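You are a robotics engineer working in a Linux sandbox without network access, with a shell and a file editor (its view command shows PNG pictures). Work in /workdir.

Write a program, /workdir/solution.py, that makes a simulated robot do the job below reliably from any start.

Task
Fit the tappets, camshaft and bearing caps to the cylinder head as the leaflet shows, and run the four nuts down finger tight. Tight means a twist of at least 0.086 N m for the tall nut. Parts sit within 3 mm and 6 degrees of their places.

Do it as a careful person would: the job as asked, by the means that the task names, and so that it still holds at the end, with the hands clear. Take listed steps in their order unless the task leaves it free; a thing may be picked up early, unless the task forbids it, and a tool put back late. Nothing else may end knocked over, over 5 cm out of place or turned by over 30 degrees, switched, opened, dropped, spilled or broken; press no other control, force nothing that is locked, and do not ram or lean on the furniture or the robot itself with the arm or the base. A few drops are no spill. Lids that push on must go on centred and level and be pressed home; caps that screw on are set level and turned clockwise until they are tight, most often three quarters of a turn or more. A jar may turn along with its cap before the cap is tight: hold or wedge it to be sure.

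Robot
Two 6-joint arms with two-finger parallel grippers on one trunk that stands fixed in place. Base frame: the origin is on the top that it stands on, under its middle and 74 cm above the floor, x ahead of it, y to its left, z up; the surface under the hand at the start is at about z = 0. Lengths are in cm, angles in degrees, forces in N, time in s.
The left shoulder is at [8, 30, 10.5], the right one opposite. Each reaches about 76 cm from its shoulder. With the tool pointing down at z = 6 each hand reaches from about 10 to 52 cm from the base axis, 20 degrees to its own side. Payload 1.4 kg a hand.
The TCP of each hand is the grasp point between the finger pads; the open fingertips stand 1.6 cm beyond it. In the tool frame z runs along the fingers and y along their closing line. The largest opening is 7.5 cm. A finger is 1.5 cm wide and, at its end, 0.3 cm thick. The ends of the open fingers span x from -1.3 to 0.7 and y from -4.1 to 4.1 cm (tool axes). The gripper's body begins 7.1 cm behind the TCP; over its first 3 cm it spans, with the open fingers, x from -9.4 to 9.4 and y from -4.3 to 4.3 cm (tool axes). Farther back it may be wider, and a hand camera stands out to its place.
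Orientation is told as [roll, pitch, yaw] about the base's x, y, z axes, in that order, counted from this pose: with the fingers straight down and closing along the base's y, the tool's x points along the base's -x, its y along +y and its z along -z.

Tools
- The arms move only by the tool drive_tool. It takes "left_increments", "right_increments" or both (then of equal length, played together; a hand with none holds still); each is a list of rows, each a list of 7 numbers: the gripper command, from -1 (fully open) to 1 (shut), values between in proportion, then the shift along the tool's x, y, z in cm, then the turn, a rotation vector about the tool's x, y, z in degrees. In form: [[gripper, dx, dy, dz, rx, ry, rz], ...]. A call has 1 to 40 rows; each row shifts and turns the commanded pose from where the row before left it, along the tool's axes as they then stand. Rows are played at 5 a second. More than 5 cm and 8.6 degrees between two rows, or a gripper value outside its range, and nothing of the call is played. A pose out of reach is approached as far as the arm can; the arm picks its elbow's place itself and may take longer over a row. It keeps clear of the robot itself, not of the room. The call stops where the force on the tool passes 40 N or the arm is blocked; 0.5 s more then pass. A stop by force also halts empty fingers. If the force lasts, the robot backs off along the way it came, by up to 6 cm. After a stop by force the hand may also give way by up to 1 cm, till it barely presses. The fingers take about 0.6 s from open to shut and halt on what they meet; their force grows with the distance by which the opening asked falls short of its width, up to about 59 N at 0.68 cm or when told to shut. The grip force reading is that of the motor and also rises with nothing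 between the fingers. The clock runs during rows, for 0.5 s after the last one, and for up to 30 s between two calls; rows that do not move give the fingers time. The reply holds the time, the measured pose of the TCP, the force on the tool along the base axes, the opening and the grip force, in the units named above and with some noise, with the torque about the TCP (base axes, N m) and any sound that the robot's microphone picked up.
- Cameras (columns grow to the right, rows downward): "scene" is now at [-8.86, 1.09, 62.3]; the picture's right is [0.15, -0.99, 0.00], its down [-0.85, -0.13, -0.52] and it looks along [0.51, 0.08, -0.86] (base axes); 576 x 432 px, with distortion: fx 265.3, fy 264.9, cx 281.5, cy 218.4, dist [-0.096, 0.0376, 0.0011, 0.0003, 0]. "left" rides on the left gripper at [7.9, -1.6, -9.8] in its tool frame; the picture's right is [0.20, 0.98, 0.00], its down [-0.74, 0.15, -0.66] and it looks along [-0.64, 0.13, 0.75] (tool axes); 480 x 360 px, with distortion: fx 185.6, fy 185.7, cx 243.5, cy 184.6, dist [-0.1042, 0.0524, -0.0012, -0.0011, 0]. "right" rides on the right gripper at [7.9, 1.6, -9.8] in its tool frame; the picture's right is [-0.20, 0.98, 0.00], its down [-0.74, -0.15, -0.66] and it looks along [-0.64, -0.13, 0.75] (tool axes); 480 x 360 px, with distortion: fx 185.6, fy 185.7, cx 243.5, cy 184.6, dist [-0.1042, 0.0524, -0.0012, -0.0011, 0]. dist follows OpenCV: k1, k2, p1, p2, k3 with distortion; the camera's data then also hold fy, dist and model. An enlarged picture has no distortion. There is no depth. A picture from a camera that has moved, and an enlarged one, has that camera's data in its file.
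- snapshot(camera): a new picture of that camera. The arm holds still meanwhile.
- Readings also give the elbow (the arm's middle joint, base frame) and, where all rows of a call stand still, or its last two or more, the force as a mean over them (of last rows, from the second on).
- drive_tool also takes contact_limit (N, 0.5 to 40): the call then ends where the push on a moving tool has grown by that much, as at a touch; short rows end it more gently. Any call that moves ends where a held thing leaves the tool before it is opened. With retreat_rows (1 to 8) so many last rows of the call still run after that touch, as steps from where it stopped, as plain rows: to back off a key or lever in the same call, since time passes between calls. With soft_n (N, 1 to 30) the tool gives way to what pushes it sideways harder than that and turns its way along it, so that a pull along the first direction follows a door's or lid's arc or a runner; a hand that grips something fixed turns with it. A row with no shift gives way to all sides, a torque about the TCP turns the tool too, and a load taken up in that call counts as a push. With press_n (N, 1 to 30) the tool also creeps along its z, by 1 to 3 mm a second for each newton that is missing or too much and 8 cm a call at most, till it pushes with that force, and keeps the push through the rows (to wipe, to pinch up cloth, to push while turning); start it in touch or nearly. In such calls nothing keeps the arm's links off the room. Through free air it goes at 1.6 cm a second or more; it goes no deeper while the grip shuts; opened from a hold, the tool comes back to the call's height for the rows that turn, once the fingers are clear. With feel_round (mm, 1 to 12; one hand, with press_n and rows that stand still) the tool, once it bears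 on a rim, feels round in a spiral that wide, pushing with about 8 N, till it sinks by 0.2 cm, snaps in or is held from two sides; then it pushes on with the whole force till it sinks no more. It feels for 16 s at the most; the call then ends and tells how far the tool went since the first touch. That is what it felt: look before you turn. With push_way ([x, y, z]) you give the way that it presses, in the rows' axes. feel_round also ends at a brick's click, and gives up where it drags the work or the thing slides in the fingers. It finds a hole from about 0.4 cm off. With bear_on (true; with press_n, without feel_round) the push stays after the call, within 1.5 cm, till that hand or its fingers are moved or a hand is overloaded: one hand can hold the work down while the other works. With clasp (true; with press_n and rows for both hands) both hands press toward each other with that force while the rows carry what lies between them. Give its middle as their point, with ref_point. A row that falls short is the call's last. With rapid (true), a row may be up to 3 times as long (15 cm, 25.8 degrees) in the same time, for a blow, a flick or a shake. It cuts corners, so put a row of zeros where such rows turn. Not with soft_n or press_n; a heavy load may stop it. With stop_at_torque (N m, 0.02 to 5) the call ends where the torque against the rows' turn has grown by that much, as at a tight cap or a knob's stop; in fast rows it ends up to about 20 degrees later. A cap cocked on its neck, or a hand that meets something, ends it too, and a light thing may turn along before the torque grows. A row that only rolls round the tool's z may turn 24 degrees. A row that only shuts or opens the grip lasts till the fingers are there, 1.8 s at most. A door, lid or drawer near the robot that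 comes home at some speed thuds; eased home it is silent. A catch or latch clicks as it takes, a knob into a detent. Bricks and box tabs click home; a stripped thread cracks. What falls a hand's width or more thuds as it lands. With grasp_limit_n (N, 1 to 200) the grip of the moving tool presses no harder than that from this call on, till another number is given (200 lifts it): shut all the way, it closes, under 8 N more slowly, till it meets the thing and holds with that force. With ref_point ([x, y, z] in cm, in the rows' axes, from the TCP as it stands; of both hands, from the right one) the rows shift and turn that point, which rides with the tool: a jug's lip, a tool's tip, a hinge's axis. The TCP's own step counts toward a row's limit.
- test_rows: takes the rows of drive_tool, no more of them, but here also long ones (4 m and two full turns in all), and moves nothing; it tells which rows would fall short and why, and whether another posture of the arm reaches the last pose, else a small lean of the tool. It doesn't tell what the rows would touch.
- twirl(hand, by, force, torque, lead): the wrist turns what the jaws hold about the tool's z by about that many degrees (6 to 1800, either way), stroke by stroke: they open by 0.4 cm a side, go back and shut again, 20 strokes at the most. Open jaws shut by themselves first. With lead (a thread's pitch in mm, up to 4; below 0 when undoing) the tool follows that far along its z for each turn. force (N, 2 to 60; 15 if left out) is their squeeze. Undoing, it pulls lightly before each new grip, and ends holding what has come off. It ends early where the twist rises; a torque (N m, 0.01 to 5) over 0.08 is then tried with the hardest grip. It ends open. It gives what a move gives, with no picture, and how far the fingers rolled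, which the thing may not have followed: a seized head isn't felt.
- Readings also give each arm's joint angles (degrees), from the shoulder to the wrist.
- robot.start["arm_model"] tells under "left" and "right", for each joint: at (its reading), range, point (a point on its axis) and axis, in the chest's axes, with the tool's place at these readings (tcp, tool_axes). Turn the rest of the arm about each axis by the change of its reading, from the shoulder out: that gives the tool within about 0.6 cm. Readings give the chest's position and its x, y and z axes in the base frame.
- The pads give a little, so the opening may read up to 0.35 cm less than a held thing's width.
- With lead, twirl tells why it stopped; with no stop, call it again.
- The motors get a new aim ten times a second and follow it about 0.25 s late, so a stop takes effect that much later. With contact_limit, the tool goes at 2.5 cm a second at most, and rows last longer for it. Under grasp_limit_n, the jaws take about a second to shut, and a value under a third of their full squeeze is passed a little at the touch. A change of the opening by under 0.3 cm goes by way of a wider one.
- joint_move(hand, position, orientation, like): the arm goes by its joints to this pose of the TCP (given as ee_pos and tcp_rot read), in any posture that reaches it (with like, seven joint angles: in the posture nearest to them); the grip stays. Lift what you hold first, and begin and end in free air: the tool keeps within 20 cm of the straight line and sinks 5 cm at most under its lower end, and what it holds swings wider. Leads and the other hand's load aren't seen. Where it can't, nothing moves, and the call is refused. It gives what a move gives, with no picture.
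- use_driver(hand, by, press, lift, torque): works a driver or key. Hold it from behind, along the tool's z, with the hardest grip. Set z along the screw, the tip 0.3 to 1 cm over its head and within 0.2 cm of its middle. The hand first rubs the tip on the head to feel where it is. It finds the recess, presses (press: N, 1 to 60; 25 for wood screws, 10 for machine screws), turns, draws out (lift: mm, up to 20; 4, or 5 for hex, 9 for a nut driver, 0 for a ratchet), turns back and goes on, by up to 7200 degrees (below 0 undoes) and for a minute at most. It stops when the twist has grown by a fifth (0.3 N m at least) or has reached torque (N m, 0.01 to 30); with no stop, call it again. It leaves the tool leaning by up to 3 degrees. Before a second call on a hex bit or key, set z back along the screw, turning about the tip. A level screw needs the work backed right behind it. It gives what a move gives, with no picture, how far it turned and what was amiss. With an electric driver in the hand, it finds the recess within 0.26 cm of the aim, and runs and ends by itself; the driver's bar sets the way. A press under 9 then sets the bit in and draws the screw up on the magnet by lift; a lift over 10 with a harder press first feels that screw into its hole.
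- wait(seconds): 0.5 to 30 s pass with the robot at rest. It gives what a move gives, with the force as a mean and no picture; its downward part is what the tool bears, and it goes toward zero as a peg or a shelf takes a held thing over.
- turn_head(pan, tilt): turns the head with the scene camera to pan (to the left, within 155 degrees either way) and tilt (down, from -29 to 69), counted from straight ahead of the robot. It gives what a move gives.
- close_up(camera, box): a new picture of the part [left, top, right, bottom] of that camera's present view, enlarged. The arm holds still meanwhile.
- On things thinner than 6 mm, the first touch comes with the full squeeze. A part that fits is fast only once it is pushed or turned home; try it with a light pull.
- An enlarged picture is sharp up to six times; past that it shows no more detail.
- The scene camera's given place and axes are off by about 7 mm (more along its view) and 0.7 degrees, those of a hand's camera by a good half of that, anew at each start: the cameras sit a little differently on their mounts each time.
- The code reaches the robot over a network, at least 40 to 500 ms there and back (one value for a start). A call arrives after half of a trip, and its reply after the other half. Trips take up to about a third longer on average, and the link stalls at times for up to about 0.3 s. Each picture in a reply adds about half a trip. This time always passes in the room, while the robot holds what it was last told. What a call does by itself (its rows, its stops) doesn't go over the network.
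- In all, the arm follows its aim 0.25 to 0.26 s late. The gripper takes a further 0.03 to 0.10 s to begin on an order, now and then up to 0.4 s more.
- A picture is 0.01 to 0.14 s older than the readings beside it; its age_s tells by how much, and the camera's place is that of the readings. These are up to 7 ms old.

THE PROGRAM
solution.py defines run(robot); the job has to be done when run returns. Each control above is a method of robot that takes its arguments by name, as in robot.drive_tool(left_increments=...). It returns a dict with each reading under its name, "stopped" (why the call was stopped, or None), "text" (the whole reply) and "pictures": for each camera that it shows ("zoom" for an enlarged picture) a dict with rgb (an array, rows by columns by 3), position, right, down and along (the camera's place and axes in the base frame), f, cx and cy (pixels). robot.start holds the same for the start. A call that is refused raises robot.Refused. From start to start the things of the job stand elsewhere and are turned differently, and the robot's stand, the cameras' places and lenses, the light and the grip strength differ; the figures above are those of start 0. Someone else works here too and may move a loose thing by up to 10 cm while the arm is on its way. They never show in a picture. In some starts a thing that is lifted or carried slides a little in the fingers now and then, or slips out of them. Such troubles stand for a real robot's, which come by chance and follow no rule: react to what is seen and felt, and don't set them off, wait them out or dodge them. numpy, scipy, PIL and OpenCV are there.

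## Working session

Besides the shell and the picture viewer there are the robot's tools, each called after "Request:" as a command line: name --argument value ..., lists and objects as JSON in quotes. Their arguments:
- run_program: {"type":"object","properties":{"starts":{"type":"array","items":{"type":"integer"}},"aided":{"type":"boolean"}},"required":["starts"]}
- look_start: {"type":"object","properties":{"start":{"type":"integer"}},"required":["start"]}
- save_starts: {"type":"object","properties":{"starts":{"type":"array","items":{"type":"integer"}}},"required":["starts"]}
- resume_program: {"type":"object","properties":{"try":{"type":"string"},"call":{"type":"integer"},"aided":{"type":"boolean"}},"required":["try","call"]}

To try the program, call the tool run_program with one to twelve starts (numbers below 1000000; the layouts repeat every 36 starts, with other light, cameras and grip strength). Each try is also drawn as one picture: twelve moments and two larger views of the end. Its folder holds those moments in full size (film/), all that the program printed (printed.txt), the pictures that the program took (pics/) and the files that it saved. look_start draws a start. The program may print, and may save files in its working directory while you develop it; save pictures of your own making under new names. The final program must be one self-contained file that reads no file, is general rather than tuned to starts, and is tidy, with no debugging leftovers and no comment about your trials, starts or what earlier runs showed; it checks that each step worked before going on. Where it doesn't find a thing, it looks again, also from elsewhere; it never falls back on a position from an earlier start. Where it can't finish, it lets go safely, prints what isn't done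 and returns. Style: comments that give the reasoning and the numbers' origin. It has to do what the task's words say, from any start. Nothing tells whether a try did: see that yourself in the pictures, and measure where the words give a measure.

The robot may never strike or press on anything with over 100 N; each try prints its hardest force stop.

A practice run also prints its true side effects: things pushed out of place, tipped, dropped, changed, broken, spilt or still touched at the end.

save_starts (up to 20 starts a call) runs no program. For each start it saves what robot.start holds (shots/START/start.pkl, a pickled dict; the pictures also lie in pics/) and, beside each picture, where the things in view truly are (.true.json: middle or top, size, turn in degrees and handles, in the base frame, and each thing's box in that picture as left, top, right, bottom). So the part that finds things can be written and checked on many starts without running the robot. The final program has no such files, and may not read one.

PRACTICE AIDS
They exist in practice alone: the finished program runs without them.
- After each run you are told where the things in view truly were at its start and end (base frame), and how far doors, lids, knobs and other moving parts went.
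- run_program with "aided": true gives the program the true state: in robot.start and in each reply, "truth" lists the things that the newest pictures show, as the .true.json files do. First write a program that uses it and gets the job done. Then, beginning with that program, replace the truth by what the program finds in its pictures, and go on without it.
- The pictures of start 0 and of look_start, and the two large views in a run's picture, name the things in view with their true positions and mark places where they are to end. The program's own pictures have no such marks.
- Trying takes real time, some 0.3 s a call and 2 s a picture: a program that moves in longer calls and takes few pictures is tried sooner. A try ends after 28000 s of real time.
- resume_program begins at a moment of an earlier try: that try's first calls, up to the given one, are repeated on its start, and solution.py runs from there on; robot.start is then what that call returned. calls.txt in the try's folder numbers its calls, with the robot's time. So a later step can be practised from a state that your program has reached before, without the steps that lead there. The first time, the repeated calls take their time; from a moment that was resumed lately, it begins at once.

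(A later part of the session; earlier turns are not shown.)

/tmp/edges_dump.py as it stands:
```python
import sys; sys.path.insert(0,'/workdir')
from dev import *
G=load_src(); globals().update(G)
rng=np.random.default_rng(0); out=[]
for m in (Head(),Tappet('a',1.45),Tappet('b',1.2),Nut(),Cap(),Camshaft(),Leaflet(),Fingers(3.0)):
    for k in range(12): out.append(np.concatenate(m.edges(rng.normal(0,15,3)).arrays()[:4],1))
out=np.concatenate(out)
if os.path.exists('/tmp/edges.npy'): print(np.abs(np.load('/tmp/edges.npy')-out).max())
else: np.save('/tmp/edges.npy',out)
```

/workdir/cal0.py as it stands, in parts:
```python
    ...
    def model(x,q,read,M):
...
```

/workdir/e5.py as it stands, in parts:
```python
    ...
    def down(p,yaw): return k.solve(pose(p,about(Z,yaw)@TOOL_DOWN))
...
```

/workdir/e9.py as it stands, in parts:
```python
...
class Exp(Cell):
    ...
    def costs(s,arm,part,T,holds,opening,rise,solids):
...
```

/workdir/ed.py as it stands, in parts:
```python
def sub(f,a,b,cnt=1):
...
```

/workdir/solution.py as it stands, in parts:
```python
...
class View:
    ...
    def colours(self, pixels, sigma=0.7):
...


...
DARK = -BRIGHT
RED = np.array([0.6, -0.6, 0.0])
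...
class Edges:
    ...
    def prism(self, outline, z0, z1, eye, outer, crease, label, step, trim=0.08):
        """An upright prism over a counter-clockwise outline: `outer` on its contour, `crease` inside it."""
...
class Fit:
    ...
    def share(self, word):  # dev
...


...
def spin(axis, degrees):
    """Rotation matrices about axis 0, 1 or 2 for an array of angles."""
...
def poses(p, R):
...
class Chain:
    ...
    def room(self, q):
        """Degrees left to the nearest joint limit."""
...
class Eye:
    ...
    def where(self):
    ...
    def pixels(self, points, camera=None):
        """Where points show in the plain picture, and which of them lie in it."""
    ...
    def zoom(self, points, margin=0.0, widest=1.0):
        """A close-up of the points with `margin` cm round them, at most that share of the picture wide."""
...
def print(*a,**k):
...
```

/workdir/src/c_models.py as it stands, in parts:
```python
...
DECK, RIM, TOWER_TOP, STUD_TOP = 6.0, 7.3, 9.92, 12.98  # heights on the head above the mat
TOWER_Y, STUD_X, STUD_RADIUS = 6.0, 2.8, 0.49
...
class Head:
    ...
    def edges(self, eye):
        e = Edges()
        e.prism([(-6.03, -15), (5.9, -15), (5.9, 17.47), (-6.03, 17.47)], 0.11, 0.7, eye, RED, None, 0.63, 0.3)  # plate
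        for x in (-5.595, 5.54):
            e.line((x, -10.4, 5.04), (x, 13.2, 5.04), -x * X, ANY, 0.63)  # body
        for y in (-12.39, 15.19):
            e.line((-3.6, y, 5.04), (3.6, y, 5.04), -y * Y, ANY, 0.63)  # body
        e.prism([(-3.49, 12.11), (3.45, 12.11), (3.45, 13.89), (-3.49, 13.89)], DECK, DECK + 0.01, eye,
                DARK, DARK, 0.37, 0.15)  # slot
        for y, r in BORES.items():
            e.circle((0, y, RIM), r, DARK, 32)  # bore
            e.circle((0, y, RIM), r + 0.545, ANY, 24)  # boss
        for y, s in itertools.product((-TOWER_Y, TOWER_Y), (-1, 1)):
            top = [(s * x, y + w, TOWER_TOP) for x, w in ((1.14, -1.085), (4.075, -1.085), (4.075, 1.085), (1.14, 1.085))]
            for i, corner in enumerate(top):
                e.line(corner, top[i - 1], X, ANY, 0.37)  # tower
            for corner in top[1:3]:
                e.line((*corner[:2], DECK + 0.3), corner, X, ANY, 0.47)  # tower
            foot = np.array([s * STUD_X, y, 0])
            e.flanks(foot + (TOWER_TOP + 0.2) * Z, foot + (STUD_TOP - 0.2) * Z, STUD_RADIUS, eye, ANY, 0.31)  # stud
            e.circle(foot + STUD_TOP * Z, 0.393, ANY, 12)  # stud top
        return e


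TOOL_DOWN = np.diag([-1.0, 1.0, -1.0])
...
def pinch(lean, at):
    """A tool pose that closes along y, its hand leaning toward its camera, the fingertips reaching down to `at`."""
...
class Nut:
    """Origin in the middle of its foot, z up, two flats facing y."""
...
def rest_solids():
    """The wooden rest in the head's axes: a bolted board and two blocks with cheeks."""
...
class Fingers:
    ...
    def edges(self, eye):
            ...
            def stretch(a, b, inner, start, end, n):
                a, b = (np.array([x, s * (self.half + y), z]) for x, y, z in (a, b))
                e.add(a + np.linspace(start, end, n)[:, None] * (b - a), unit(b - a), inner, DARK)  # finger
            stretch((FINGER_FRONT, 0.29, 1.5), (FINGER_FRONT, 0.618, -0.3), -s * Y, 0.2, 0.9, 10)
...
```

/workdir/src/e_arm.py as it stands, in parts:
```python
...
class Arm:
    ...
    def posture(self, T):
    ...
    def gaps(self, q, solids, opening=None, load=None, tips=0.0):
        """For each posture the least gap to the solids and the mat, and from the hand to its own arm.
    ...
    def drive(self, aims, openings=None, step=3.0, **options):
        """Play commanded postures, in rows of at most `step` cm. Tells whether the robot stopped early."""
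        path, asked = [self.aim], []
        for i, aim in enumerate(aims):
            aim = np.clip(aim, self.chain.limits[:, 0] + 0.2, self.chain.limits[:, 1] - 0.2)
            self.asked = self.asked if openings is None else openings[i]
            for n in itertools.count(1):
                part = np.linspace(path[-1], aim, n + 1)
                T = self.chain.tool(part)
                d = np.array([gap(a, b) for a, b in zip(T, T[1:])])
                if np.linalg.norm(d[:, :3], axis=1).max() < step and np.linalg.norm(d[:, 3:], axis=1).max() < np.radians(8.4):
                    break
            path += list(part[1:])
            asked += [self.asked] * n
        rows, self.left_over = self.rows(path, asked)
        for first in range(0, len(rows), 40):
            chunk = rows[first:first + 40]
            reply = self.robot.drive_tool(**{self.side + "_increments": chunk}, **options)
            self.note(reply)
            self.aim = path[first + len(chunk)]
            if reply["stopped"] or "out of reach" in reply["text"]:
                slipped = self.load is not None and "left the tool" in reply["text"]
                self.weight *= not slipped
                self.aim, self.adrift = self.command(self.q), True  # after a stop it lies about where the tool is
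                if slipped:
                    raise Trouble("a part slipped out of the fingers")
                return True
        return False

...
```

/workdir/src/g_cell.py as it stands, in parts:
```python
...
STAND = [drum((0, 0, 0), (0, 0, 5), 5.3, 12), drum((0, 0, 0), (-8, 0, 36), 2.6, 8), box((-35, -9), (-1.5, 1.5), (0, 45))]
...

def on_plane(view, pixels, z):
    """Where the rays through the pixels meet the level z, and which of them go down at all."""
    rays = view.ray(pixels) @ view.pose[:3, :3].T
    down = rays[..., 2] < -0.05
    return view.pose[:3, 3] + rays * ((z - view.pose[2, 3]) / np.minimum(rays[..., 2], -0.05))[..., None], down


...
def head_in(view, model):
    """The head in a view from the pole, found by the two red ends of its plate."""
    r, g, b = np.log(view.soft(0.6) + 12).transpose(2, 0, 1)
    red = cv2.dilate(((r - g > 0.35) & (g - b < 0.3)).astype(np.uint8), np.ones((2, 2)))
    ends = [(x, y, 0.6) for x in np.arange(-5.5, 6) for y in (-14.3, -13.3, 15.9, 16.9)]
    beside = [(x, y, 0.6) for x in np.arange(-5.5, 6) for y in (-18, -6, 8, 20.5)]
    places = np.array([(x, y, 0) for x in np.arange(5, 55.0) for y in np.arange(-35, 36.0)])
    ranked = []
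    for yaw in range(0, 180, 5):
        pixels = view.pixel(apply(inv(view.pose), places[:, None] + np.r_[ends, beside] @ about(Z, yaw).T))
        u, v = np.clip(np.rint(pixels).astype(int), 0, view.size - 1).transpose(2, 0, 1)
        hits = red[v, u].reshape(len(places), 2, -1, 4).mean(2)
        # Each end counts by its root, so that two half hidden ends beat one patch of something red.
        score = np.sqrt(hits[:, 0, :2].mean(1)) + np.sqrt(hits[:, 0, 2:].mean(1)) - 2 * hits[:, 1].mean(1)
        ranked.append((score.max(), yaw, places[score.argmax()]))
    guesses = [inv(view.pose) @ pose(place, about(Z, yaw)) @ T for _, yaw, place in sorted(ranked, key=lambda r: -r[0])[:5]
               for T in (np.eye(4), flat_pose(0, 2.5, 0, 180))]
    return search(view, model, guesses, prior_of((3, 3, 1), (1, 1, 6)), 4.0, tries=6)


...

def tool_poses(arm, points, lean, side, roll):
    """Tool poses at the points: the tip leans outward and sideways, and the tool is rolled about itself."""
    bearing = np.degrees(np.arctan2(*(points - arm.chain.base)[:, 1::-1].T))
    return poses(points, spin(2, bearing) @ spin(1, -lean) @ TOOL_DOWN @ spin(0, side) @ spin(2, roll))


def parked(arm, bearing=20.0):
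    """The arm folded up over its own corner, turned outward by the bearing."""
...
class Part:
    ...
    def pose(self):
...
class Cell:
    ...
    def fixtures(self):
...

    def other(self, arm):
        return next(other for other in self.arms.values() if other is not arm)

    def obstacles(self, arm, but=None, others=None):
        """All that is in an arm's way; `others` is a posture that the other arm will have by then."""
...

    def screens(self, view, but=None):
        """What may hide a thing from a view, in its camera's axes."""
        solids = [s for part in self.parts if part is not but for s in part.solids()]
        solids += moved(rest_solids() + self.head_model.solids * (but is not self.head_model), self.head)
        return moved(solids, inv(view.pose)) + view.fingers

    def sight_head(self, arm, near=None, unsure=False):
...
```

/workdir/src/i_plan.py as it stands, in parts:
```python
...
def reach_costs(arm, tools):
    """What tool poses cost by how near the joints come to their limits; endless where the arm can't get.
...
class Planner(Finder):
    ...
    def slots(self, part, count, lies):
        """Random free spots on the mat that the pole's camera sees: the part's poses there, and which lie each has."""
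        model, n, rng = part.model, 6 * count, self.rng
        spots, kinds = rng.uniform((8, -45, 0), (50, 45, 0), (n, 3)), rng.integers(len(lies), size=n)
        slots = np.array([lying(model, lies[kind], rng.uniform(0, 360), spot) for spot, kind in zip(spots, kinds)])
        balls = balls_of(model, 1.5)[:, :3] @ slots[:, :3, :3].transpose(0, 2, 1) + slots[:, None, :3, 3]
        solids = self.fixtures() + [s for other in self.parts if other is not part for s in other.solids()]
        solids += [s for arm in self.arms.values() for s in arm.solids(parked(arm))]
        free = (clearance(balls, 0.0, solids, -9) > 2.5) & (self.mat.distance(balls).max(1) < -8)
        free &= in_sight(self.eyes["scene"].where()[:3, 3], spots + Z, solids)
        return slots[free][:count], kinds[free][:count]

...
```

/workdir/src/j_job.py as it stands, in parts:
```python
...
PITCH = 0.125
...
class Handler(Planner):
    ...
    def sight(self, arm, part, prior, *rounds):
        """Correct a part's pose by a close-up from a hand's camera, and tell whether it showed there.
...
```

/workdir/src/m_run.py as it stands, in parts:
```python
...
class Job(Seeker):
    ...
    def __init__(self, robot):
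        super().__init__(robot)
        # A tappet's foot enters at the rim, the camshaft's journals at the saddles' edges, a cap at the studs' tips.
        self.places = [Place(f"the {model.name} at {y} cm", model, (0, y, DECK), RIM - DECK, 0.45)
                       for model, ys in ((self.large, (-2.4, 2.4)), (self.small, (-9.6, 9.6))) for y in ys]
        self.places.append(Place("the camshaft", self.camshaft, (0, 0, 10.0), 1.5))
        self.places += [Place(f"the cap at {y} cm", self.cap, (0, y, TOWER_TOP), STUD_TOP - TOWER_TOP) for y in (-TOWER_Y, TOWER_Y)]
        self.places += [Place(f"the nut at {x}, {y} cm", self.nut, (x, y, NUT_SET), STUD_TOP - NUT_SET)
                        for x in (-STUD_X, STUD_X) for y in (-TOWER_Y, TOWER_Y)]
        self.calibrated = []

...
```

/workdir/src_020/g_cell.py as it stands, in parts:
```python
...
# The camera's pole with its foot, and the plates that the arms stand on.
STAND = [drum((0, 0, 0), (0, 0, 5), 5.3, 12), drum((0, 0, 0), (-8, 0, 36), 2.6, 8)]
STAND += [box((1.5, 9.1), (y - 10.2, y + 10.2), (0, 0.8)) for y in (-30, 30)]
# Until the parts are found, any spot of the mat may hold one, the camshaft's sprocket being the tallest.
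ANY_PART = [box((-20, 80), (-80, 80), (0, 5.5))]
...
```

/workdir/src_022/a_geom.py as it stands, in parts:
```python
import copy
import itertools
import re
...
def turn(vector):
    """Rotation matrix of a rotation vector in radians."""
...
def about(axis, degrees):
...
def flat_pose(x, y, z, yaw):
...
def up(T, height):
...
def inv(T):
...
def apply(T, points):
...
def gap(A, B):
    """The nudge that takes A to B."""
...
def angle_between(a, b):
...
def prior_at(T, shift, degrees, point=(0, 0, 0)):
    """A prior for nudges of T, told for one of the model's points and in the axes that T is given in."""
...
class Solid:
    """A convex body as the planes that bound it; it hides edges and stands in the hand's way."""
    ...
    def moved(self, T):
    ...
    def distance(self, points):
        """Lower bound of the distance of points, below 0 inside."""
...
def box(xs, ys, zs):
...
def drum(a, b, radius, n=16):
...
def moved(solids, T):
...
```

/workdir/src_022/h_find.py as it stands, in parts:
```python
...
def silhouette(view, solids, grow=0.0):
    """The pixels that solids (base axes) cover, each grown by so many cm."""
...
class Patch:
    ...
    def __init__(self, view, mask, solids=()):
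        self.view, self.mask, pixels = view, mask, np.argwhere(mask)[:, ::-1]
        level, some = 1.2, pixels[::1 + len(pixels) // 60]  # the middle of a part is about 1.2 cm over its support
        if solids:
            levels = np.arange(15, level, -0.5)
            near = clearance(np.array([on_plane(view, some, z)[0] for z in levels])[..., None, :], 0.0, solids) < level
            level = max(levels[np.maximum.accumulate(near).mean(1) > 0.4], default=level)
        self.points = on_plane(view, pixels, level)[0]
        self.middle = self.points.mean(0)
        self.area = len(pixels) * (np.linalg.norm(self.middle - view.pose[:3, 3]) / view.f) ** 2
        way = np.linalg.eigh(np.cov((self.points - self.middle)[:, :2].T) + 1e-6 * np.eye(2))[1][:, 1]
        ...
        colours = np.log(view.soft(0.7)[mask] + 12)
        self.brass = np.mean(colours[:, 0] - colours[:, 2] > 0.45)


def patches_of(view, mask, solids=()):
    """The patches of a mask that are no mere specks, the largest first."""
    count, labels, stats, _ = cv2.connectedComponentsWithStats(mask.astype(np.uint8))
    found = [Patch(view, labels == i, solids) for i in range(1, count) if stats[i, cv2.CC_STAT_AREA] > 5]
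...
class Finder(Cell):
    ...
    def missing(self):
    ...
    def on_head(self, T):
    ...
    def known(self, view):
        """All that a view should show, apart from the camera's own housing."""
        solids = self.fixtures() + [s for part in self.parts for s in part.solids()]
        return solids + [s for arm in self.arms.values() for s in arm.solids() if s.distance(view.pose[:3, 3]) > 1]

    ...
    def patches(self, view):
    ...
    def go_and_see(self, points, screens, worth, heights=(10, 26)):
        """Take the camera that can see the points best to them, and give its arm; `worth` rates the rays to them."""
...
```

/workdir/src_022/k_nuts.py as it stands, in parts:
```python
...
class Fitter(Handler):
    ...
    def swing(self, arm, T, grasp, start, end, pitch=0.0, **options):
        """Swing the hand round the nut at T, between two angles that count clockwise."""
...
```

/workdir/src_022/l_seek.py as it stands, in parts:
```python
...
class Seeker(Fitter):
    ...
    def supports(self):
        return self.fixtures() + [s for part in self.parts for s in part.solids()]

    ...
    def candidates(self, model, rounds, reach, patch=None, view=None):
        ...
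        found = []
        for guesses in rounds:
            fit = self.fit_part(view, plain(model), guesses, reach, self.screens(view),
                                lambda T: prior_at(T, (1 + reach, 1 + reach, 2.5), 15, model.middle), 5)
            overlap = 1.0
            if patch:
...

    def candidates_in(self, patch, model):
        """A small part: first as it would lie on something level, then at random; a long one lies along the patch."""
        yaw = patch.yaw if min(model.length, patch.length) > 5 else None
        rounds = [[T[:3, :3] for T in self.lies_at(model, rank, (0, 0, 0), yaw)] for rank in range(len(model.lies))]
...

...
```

```bash
cd /workdir && for f in src/*.py; do grep -v '  # dev$' $f | awk -v f=$f 'length>120{print f":"length": "$0}'; done; python3 -m pyflakes --version; python3 -m pycodestyle --version
```

```text
src/c_models.py:122:             top = [(s * x, y + w, TOWER_TOP) for x, w in ((1.14, -1.085), (4.075, -1.085), (4.075, 1.085), (1.14, 1.085))]
src/c_models.py:130:         self.solids += [drum((y - self.half_journal) * Y, (y + self.half_journal) * Y, self.journal) for y in (-TOWER_Y, TOWER_Y)]
src/c_models.py:121:         self.solids += [Solid(np.r_[p[::2] - self.half_lobe * Y, p[::2] + self.half_lobe * Y]) for p, _ in self.profiles]
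src/c_models.py:124:         holds = [pose(R=about(Y, roll) @ about(Z, yaw)) @ pinch(lean, (lean / 20 - 1, 0, -0.8)) for roll, yaw, lean in ways]
src/c_models.py:123:         angles = np.r_[np.linspace(flank, 2 * np.pi - flank, 22), [-flank] * 3, np.linspace(-flank, flank, 8), [flank] * 3]
src/e_arm.py:121:             gaps[near] = np.minimum(gaps[near], np.where(outside > 0, np.maximum(outside, inside), inside) - radii[near])
src/e_arm.py:126:                 if np.linalg.norm(d[:, :3], axis=1).max() < step and np.linalg.norm(d[:, 3:], axis=1).max() < np.radians(8.4):
src/g_cell.py:121: STAND = [drum((0, 0, 0), (0, 0, 5), 5.3, 12), drum((0, 0, 0), (-8, 0, 36), 2.6, 8), box((-35, -9), (-1.5, 1.5), (0, 45))]
src/g_cell.py:123:     guesses = [inv(view.pose) @ pose(place, about(Z, yaw)) @ T for _, yaw, place in sorted(ranked, key=lambda r: -r[0])[:5]
src/g_cell.py:121:         q = arm.posture(tool_poses(arm, points, rng.uniform(-5, 40, n), rng.normal(0, 10, n), rng.uniform(-100, 100, n)))
src/g_cell.py:125:         facing = np.array([np.mean(np.abs(eye.pixels(marks, C)[0] / eye.size - (0.5, 0.35)).max(1) < 0.27) for C in cameras])
src/h_find.py:123:             cuts = front[:, None] + (back - front[:, None]) * ((2 - front[:, 2:]) / (back[:, 2] - front[:, 2:]))[..., None]
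src/h_find.py:122:     guesses = [inv(view.pose) @ head @ flat_pose(x, y, 0, yaw) for x in (27, 34) for y in (-6, 6) for yaw in (-10, 0, 10)]
src/h_find.py:121:         """Note the small part that explains the patch, if there is one. It stands upright unless it clearly does not."""
src/h_find.py:125:                 guesses = self.lies_at(model, rank, patch.middle, patch.yaw if min(model.length, patch.length) > 5 else None)
src/h_find.py:123:             if self.missing() in ([], [self.camshaft]) or silhouette(view, self.known(view), 0.6)[patch.mask].mean() > 0.8:
src/h_find.py:123:                 near = [p for p in self.patches(close) if np.linalg.norm(p.middle - patch.middle) < 1.5 + patch.length / 2]
src/h_find.py:128:             spots = points[rng.integers(len(points), size=n)] + rng.uniform((-12, -12, heights[0]), (8, 12, heights[1]), (n, 3))
src/h_find.py:125:             q = arm.posture(tool_poses(arm, spots, rng.uniform(-10, 50, n), rng.normal(0, 12, n), rng.uniform(-110, 110, n)))
src/h_find.py:122:                 shown &= (np.abs(pixels / eye.size - (0.5, 0.27)) < (0.4, 0.21)).all(1)  # the fingers fill the lower half
src/i_plan.py:127:             skews = [pose(part.middle + self.rng.uniform(0, 0.3) * Z, turn(t)) @ pose(-part.middle) @ part.pose for t in turns]
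src/i_plan.py:124:         costs = np.array([reach_costs(arm, tools) for arm in arms]) + grips.efforts[:, None] / 2  # arm, station, hold, turn
src/i_plan.py:129:             tilts = np.array([angle_between(release[2, :3] * np.sign(release[2] @ lie[2]), lie[2, :3]) for release, lie in ends])
src/j_job.py:144:         if not self.on_head(part.pose) and np.isfinite(reach_costs(arm, back)) and arm.gaps(arm.posture(back), self.obstacles(arm, part)) > 0.5:
src/j_job.py:131:             depth = heights[np.argmax(arm.gaps(arm.posture(np.array([up(tool, h) for h in heights])), self.obstacles(arm)) > 0.15)]
src/k_nuts.py:124:                 nut.snug = self.swing(arm, T, grasp, 0, span, PITCH, stop_at_torque=0.15) or arm.opening > Nut.across + 0.06
src/k_nuts.py:125:         """A last short stroke. The nut is tight if it forces the fingers apart, stays behind them and is seen to be down."""
src/l_seek.py:122:         """The best merit that rounds of guesses reach in a close-up from the pole, that view, and the likeliest poses."""
src/l_seek.py:121:                 rounds.append(spin(2, way) @ spin(1, self.rng.normal(0, 18, 30)) @ spin(0, self.rng.uniform(0, 360, 30)))
src/l_seek.py:124:         spots, along, slopes = grid[45:108, 36:105].reshape(-1, 2), np.linspace(model.tail, 13, 25), np.arange(-10, 11) / 20
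src/l_seek.py:126:         screens = moved(self.head_model.solids + rest_solids(), self.head) + [s for part in self.parts for s in part.solids()]
src/l_seek.py:138:             arm = self.go_and_see(points, screens, lambda rays: np.linalg.norm(np.cross(rays, ray), axis=1) / (rays ** 2).sum(1), (4, 16))
src/l_seek.py:123:                                     lambda T: prior_at(inv(far.pose) @ view.pose @ T, (0.3, 0.3, 1.5), 8, model.middle), 6)
src/l_seek.py:128:                     if place.model is model and np.linalg.norm(apply(self.head @ place.seat, model.middle) - part.middle) < 0.5:
src/m_run.py:132:         self.places += [Place(f"the cap at {y} cm", self.cap, (0, y, TOWER_TOP), STUD_TOP - TOWER_TOP) for y in (-TOWER_Y, TOWER_Y)]
python3.13: No module named pyflakes
python3.13: No module named pycodestyle
```

```bash
cd /workdir && python3 - <<'EOF'
from ed import sub
f='a_geom.py'
sub(f,'import copy\n','''"""Fits the valve gear to the cylinder head in the leaflet's order: large tappets, small tappets, camshaft, caps, nuts.

The arms' readings are off by millimetres and degrees, and the parts go in with less than a millimetre to spare. So
each thing has a model whose edges are fitted to pictures, the joints' errors are first solved from views of the head,
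and before a part goes in, that part and its seat are seen in the same hand camera, where the remaining errors cancel.
Each step is checked by sight. After a setback the hands are emptied, the parts looked for anew, and the step tried again.

Lengths are in cm, angles in degrees unless told otherwise, forces in N.
"""
import copy
'''.replace('After a setback the hands are emptied, the parts looked for anew, and the step tried again.','After a setback the hands are emptied, lost parts looked for, and the step redone.'))
f='c_models.py'
sub(f,'''            top = [(s * x, y + w, TOWER_TOP) for x, w in ((1.14, -1.085), (4.075, -1.085), (4.075, 1.085), (1.14, 1.085))]''',
'''            top = [(s * x, y + 1.085 * w, TOWER_TOP) for x, w in ((1.14, -1), (4.075, -1), (4.075, 1), (1.14, 1))]''')
sub(f,'''        self.solids += [drum((y - self.half_journal) * Y, (y + self.half_journal) * Y, self.journal) for y in (-TOWER_Y, TOWER_Y)]''',
'''        self.solids += [drum((y - self.half_journal) * Y, (y + self.half_journal) * Y, self.journal)
                        for y in (-TOWER_Y, TOWER_Y)]''')
sub(f,'''        self.solids += [Solid(np.r_[p[::2] - self.half_lobe * Y, p[::2] + self.half_lobe * Y]) for p, _ in self.profiles]''',
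'''        self.solids += [Solid(np.r_[points[::2] - self.half_lobe * Y, points[::2] + self.half_lobe * Y])
                        for points, _ in self.profiles]''')
sub(f,'''pinch(lean, (lean / 20 - 1, 0, -0.8)) for roll, yaw, lean in ways]''','''pinch(lean, (lean / 20 - 1, 0, -0.8))
                 for roll, yaw, lean in ways]''')
sub(f,'''22), [-flank] * 3, np.linspace(-flank, flank, 8), [flank] * 3]''','''22), [-flank] * 3,
                       np.linspace(-flank, flank, 8), [flank] * 3]''')
sub(f,'''DARK)  # finger''','''DARK)
''')
sub(f,'''        e.prism([(-6.03, -15), (5.9, -15), (5.9, 17.47), (-6.03, 17.47)], 0.11, 0.7, eye, RED, None, 0.63, 0.3)  # plate''',
'''        plate = [(-6.03, -15), (5.9, -15), (5.9, 17.47), (-6.03, 17.47)]
        e.prism(plate, 0.11, 0.7, eye, RED, None, 0.63, 0.3)''')
sub(f,'''        e.prism([(-3.49, 12.11), (3.45, 12.11), (3.45, 13.89), (-3.49, 13.89)], DECK, DECK + 0.01, eye,
                DARK, DARK, 0.37, 0.15)  # slot''','''        slot = [(-3.49, 12.11), (3.45, 12.11), (3.45, 13.89), (-3.49, 13.89)]
        e.prism(slot, DECK, DECK + 0.01, eye, DARK, DARK, 0.37, 0.15)''')
for w in ('flank','hex','hole','block','arch','shaft','journal','collar','ridge'):
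    sub(f,'  # '+w+'\n','\n',0)
f='e_arm.py'
sub(f,'''            gaps[near] = np.minimum(gaps[near], np.where(outside > 0, np.maximum(outside, inside), inside) - radii[near])''',
'''            distance = np.where(outside > 0, np.maximum(outside, inside), inside)
            gaps[near] = np.minimum(gaps[near], distance - radii[near])''')
sub(f,'''                d = np.array([gap(a, b) for a, b in zip(T, T[1:])])
                if np.linalg.norm(d[:, :3], axis=1).max() < step and np.linalg.norm(d[:, 3:], axis=1).max() < np.radians(8.4):
''','''                steps = np.array([gap(a, b) for a, b in zip(T, T[1:])]).reshape(-1, 2, 3)
                if (np.linalg.norm(steps, axis=-1) < (step, np.radians(8.4))).all():  # a row may turn by 8.6 degrees
''')
f='g_cell.py'
sub(f,'''STAND = [drum((0, 0, 0), (0, 0, 5), 5.3, 12), drum((0, 0, 0), (-8, 0, 36), 2.6, 8), box((-35, -9), (-1.5, 1.5), (0, 45))]
''','''STAND = [drum((0, 0, 0), (0, 0, 5), 5.3, 12), drum((0, 0, 0), (-8, 0, 36), 2.6, 8)]
STAND += [box((-35, -9), (-1.5, 1.5), (0, 45))]
''')
sub(f,'''    guesses = [inv(view.pose) @ pose(place, about(Z, yaw)) @ T for _, yaw, place in sorted(ranked, key=lambda r: -r[0])[:5]
               for T in (np.eye(4), flat_pose(0, 2.5, 0, 180))]''','''    ranked.sort(key=lambda entry: -entry[0])
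    guesses = [inv(view.pose) @ flat_pose(*place, yaw) @ T for _, yaw, place in ranked[:5] for T in EITHER_WAY]''')
sub(f,'''for T in (np.eye(4), flat_pose(0, 2.5, 0, 180))]''','''for T in EITHER_WAY]''')
sub(f,'''

def on_plane(''','''EITHER_WAY = (np.eye(4), flat_pose(0, 2.5, 0, 180))  # the head's plate looks the same end for end


def on_plane(''')
sub(f,'''        q = arm.posture(tool_poses(arm, points, rng.uniform(-5, 40, n), rng.normal(0, 10, n), rng.uniform(-100, 100, n)))
        q = q[arm.chain.room(q) > 3]
''','''        q = postures_at(arm, points, rng.uniform(-5, 40, n), rng.normal(0, 10, n), rng.uniform(-100, 100, n))
''')
sub(f,'''def tool_poses(arm, points, lean, side, roll):
    """Tool poses at the points: the tip leans outward and sideways, and the tool is rolled about itself."""''','''def postures_at(arm, points, lean, side, roll):
    """The postures, where it has any, for the tool at the points, its tip leaning outward and sideways, and rolled."""''')
sub(f,'''    return poses(points, spin(2, bearing) @ spin(1, -lean) @ TOOL_DOWN @ spin(0, side) @ spin(2, roll))''',
'''    q = arm.posture(poses(points, spin(2, bearing) @ spin(1, -lean) @ TOOL_DOWN @ spin(0, side) @ spin(2, roll)))
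    return q[arm.chain.room(q) > 3]''')
sub(f,'''        facing = np.array([np.mean(np.abs(eye.pixels(marks, C)[0] / eye.size - (0.5, 0.35)).max(1) < 0.27) for C in cameras])
''','''        pixels = np.array([eye.pixels(marks, camera)[0] for camera in cameras])
        facing = (np.abs(pixels / eye.size - (0.5, 0.35)) < 0.27).all(-1).mean(1)
''')
sub(f,'''    def screens(self, view, but=None):
        """What may hide a thing from a view, in its camera's axes."""
        solids = [s for part in self.parts if part is not but for s in part.solids()]
        solids += moved(rest_solids() + self.head_model.solids * (but is not self.head_model), self.head)
        return moved(solids, inv(view.pose)) + view.fingers
''','''    def bodies(self, but=None):
        """The parts, the rest and the head, without the margins that keep a hand off them."""
        solids = rest_solids() + self.head_model.solids * (but is not self.head_model)
        return self.part_solids(but) + moved(solids, self.head)

    def screens(self, view, but=None):
        """What may hide a thing from a view, in its camera's axes."""
        return moved(self.bodies(but), inv(view.pose)) + view.fingers
''')
sub(f,'''    def other(self, arm):''','''    def part_solids(self, but=None):
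        return [solid for part in self.parts if part is not but for solid in part.solids()]

    def other(self, arm):''')
f='h_find.py'
sub(f,'''            cuts = front[:, None] + (back - front[:, None]) * ((2 - front[:, 2:]) / (back[:, 2] - front[:, 2:]))[..., None]
            q = np.r_[front, cuts.reshape(-1, 3)]''','''            share = (2 - front[:, 2:]) / (back[:, 2] - front[:, 2:])  # cut off 2 cm before the lens
            q = np.r_[front, (front[:, None] + (back - front[:, None]) * share[..., None]).reshape(-1, 3)]''')
sub(f,'''    guesses = [inv(view.pose) @ head @ flat_pose(x, y, 0, yaw) for x in (27, 34) for y in (-6, 6) for yaw in (-10, 0, 10)]''',
'''    guesses = [inv(view.pose) @ head @ flat_pose(x, y, 0, yaw)
               for x in (27, 34) for y in (-6, 6) for yaw in (-10, 0, 10)]''')
sub(f,'It stands upright unless it clearly does not.','It is upright unless it clearly is not.')
sub(f,'''patch.middle, patch.yaw if min(model.length, patch.length) > 5 else None)''','''patch.middle, patch.yaw_for(model))''')
sub(f,'''        self.brass = np.mean(colours[:, 0] - colours[:, 2] > 0.45)
''','''        self.brass = np.mean(colours[:, 0] - colours[:, 2] > 0.45)

    def yaw_for(self, model):
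        """A long part lies along a long patch; of any other it tells no direction."""
        return self.yaw if min(model.length, self.length) > 5 else None
''')
sub(f,'''            if self.missing() in ([], [self.camshaft]) or silhouette(view, self.known(view), 0.6)[patch.mask].mean() > 0.8:
                continue
            close = eye.zoom(patch.points, 3.0)
            for _ in range(3):  # parts that lie close together make one patch
                near = [p for p in self.patches(close) if np.linalg.norm(p.middle - patch.middle) < 1.5 + patch.length / 2]
''','''            if self.missing() in ([], [self.camshaft]):
                break
            if silhouette(view, self.known(view), 0.6)[patch.mask].mean() > 0.8:
                continue
            close, reach = eye.zoom(patch.points, 3.0), 1.5 + patch.length / 2
            for _ in range(3):  # parts that lie close together make one patch
                near = [p for p in self.patches(close) if np.linalg.norm(p.middle - patch.middle) < reach]
''')
sub(f,'''            spots = points[rng.integers(len(points), size=n)] + rng.uniform((-12, -12, heights[0]), (8, 12, heights[1]), (n, 3))
            q = arm.posture(tool_poses(arm, spots, rng.uniform(-10, 50, n), rng.normal(0, 12, n), rng.uniform(-110, 110, n)))
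            q = np.r_[q[arm.chain.room(q) > 3][:200], [parked(arm)]]
''','''            spots = rng.choice(points, n) + rng.uniform((-12, -12, heights[0]), (8, 12, heights[1]), (n, 3))
            q = postures_at(arm, spots, rng.uniform(-10, 50, n), rng.normal(0, 12, n), rng.uniform(-110, 110, n))
            q = np.r_[q[:200], [parked(arm)]]
''')
sub(f,'''< (0.4, 0.21)).all(1)  # the fingers fill the lower half''','''< (0.4, 0.21)).all(1)  # above the fingers''')
sub(f,'''        solids = self.fixtures() + [s for part in self.parts for s in part.solids()]
        return solids + [s for arm in self.arms.values() for s in arm.solids() if s.distance(view.pose[:3, 3]) > 1]''',
'''        arms = [s for arm in self.arms.values() for s in arm.solids() if s.distance(view.pose[:3, 3]) > 1]
        return self.fixtures() + self.part_solids() + arms''')
f='i_plan.py'
sub(f,'''self.fixtures() + [s for other in self.parts if other is not part for s in other.solids()]''','''self.fixtures() + self.part_solids(part)''')
sub(f,'''            skews = [pose(part.middle + self.rng.uniform(0, 0.3) * Z, turn(t)) @ pose(-part.middle) @ part.pose for t in turns]''',
'''            centred = pose(-part.middle) @ part.pose
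            skews = [pose(part.middle + self.rng.uniform(0, 0.3) * Z, turn(t)) @ centred for t in turns]''')
sub(f,'''        costs = np.array([reach_costs(arm, tools) for arm in arms]) + grips.efforts[:, None] / 2  # arm, station, hold, turn
        costs += self.rng.uniform(0, 0.5 * self.setbacks, costs.shape)''','''        costs = np.array([reach_costs(arm, tools) for arm in arms])  # by arm, station, hold and turn
        costs += grips.efforts[:, None] / 2 + self.rng.uniform(0, 0.5 * self.setbacks, costs.shape)''')
sub(f,'''            tilts = np.array([angle_between(release[2, :3] * np.sign(release[2] @ lie[2]), lie[2, :3]) for release, lie in ends])''',
'''            tilts = np.array([angle_between(release[2, :3] * np.sign(release[2] @ lie[2]), lie[2, :3])
                              for release, lie in ends])''')
f='j_job.py'
sub(f,'''        if not self.on_head(part.pose) and np.isfinite(reach_costs(arm, back)) and arm.gaps(arm.posture(back), self.obstacles(arm, part)) > 0.5:''',
'''        free = np.isfinite(reach_costs(arm, back)) and arm.gaps(arm.posture(back), self.obstacles(arm, part)) > 0.5
        if free and not self.on_head(part.pose):''')
sub(f,'''            depth = heights[np.argmax(arm.gaps(arm.posture(np.array([up(tool, h) for h in heights])), self.obstacles(arm)) > 0.15)]''',
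'''            gaps = arm.gaps(arm.posture(np.array([up(tool, height) for height in heights])), self.obstacles(arm))
            depth = heights[np.argmax(gaps > 0.15)]''')
f='k_nuts.py'
sub(f,'''                nut.snug = self.swing(arm, T, grasp, 0, span, PITCH, stop_at_torque=0.15) or arm.opening > Nut.across + 0.06
''','''                stopped = self.swing(arm, T, grasp, 0, span, PITCH, stop_at_torque=0.15)
                nut.snug = stopped or arm.opening > Nut.across + 0.06  # or it has begun to cam the fingers apart
''')
sub(f,'''The nut is tight if it forces the fingers apart, stays behind them and is seen to be down.''','''A tight nut forces the fingers apart, stays behind them and is seen to be down.''')
f='l_seek.py'
sub(f,'''"""The best merit that rounds of guesses reach in a close-up from the pole, that view, and the likeliest poses."""''','''"""The best merit that rounds of guesses reach in a view (else the pole's), that view, and the likely poses."""''')
sub(f,'''                rounds.append(spin(2, way) @ spin(1, self.rng.normal(0, 18, 30)) @ spin(0, self.rng.uniform(0, 360, 30)))''',
'''                slope, roll = self.rng.normal(0, 18, 30), self.rng.uniform(0, 360, 30)
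                rounds.append(spin(2, way) @ spin(1, slope) @ spin(0, roll))''')
sub(f,'''        yaw = patch.yaw if min(model.length, patch.length) > 5 else None''','''        yaw = patch.yaw_for(model)''')
sub(f,'''        spots, along, slopes = grid[45:108, 36:105].reshape(-1, 2), np.linspace(model.tail, 13, 25), np.arange(-10, 11) / 20
        found = []''','''        spots = grid[45:108, 36:105].reshape(-1, 2)  # from 16 cm before the head to 24 behind, and 22 to either side
        along, slopes, found = np.linspace(model.tail, 13, 25), np.arange(-10, 11) / 20, []''')
sub(f,'''        return self.fixtures() + [s for part in self.parts for s in part.solids()]''','''        return self.fixtures() + self.part_solids()''')
sub(f,'''        screens = moved(self.head_model.solids + rest_solids(), self.head) + [s for part in self.parts for s in part.solids()]
''','''
        def crosswise(rays):
            return np.linalg.norm(np.cross(rays, ray), axis=1) / (rays ** 2).sum(1)

        def prior(T):
            return prior_at(inv(far.pose) @ view.pose @ T, (0.3, 0.3, 1.5), 8, model.middle)

''')
sub(f,'''self.go_and_see(points, screens, lambda rays: np.linalg.norm(np.cross(rays, ray), axis=1) / (rays ** 2).sum(1), (4, 16))''','''self.go_and_see(points, self.bodies(), crosswise, (4, 16))''')
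sub(f,'''self.screens(view),
                                    lambda T: prior_at(inv(far.pose) @ view.pose @ T, (0.3, 0.3, 1.5), 8, model.middle), 6)''','''self.screens(view), prior, 6)''')
sub(f,'''                    if place.model is model and np.linalg.norm(apply(self.head @ place.seat, model.middle) - part.middle) < 0.5:''',
'''                    off = np.linalg.norm(apply(self.head @ place.seat, model.middle) - part.middle)
                    if place.model is model and off < 0.5:''')
f='m_run.py'
sub(f,'''STUD_TOP - TOWER_TOP) for y in (-TOWER_Y, TOWER_Y)]''','''STUD_TOP - TOWER_TOP)
                        for y in (-TOWER_Y, TOWER_Y)]''')
EOF
python3 /tmp/edges_dump.py; ./build.sh final; awk 'length>120{print FILENAME":"length": "$0}' solution.py; python3 - <<'EOF'
import ast,re,collections
s=open('/workdir/solution.py').read(); t=ast.parse(s)
words=collections.Counter(re.findall(r'[A-Za-z_]\w*',re.sub(r'#.*','',re.sub(r'""".*?"""','',s,flags=re.S))))
for n in ast.walk(t):
    if isinstance(n,(ast.FunctionDef,ast.ClassDef)) and words[n.name]<2: print('unused',n.name)
    if isinstance(n,ast.Attribute) and isinstance(n.ctx,ast.Store) and words[n.attr]<2: print('unused attr',n.attr)
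    if isinstance(n,ast.Name) and isinstance(n.ctx,ast.Store) and words[n.id]<2: print('unused name',n.id)
    if isinstance(n,ast.FunctionDef):
        st={x.id for x in ast.walk(n) if isinstance(x,ast.Name) and isinstance(x.ctx,ast.Store)}|{a.arg for a in n.args.args}
        ld={x.id for x in ast.walk(n) if isinstance(x,ast.Name) and isinstance(x.ctx,ast.Load)}
        if st-ld-{'_','self'}: print(n.name,st-ld-{'_','self'})
EOF
```

```text
0.0
2697 solution.py
righting {'T'}
edges {'eye'}
unused attr moment
```

```bash
cd /workdir && ls && cat build.sh && wc -l src/*.py solution.py && grep -n "moment\|\.force" src/*.py devtail.py inj2.py | head -40
```

```text
__pycache__
ba0.py
build.sh
cal0.py
conv.py
cs0.py
dev.py
devrec.py
devtail.py
e1.py
e10.py
e11.py
e2.py
e3.py
e4.py
e5.py
e6.py
e7.py
e8.py
e9.py
ed.py
ev.py
explib.py
fing0.py
fing1.py
fing2.py
fric0.py
headfit.py
hf2.py
inj.py
inj2.py
kin0.py
mont.py
p1.py
parfit.py
pics
refl.py
rl.py
runs
shots
showfits.py
solution.py
src
src_019
src_020
src_022
st.py
start0
t0.py
t1.py
t10.py
t11.py
t12.py
t13.py
t14.py
t15.py
t16.py
t17.py
t18.py
t19.py
t2.py
t20.py
t21.py
t22.py
t23.py
t24.py
t25.py
t26.py
t27.py
t28.py
t29.py
t3.py
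t30.py
t31.py
t32.py
t33.py
t34.py
t35.py
t36.py
t37.py
t38.py
t39.py
t4.py
t40.py
t41.py
t42.py
t43.py
t44.py
t45.py
t46.py
t47.py
t5.py
t6.py
t7.py
t8.py
t9.py
v
#!/bin/bash
# build.sh dev [extra files] | final
cd /workdir
if [ "$1" = final ]; then cat src/*.py | grep -v '  # dev$' > solution.py; else shift; cat src/*.py devtail.py "$@" > solution.py; fi
python3 -m py_compile solution.py && wc -l solution.py
   169 src/a_geom.py
   267 src/b_vision.py
   358 src/c_models.py
   103 src/d_chain.py
   352 src/e_arm.py
   121 src/f_eyes.py
   230 src/g_cell.py
   284 src/h_find.py
   153 src/i_plan.py
   246 src/j_job.py
   114 src/k_nuts.py
   177 src/l_seek.py
   151 src/m_run.py
  2697 solution.py
  5422 total
src/e_arm.py:112:        self.force = np.array(reply[self.side + "_contact_force"])
src/e_arm.py:113:        self.moment = np.array(reply[self.side + "_moment"])
devtail.py:47:    if twist: e+=' twist %.3f M %s'%(np.linalg.solve(arm.chain.jacobian(arm.q).T,STIFFNESS*(arm.aim-arm.q))[5]/100,arm.moment)
devtail.py:48:    print('  ',s.robot.count,what,e,'F',arm.force.round(0),'op',arm.opening,s.robot.last[arm.side+'_finger_force'])
```

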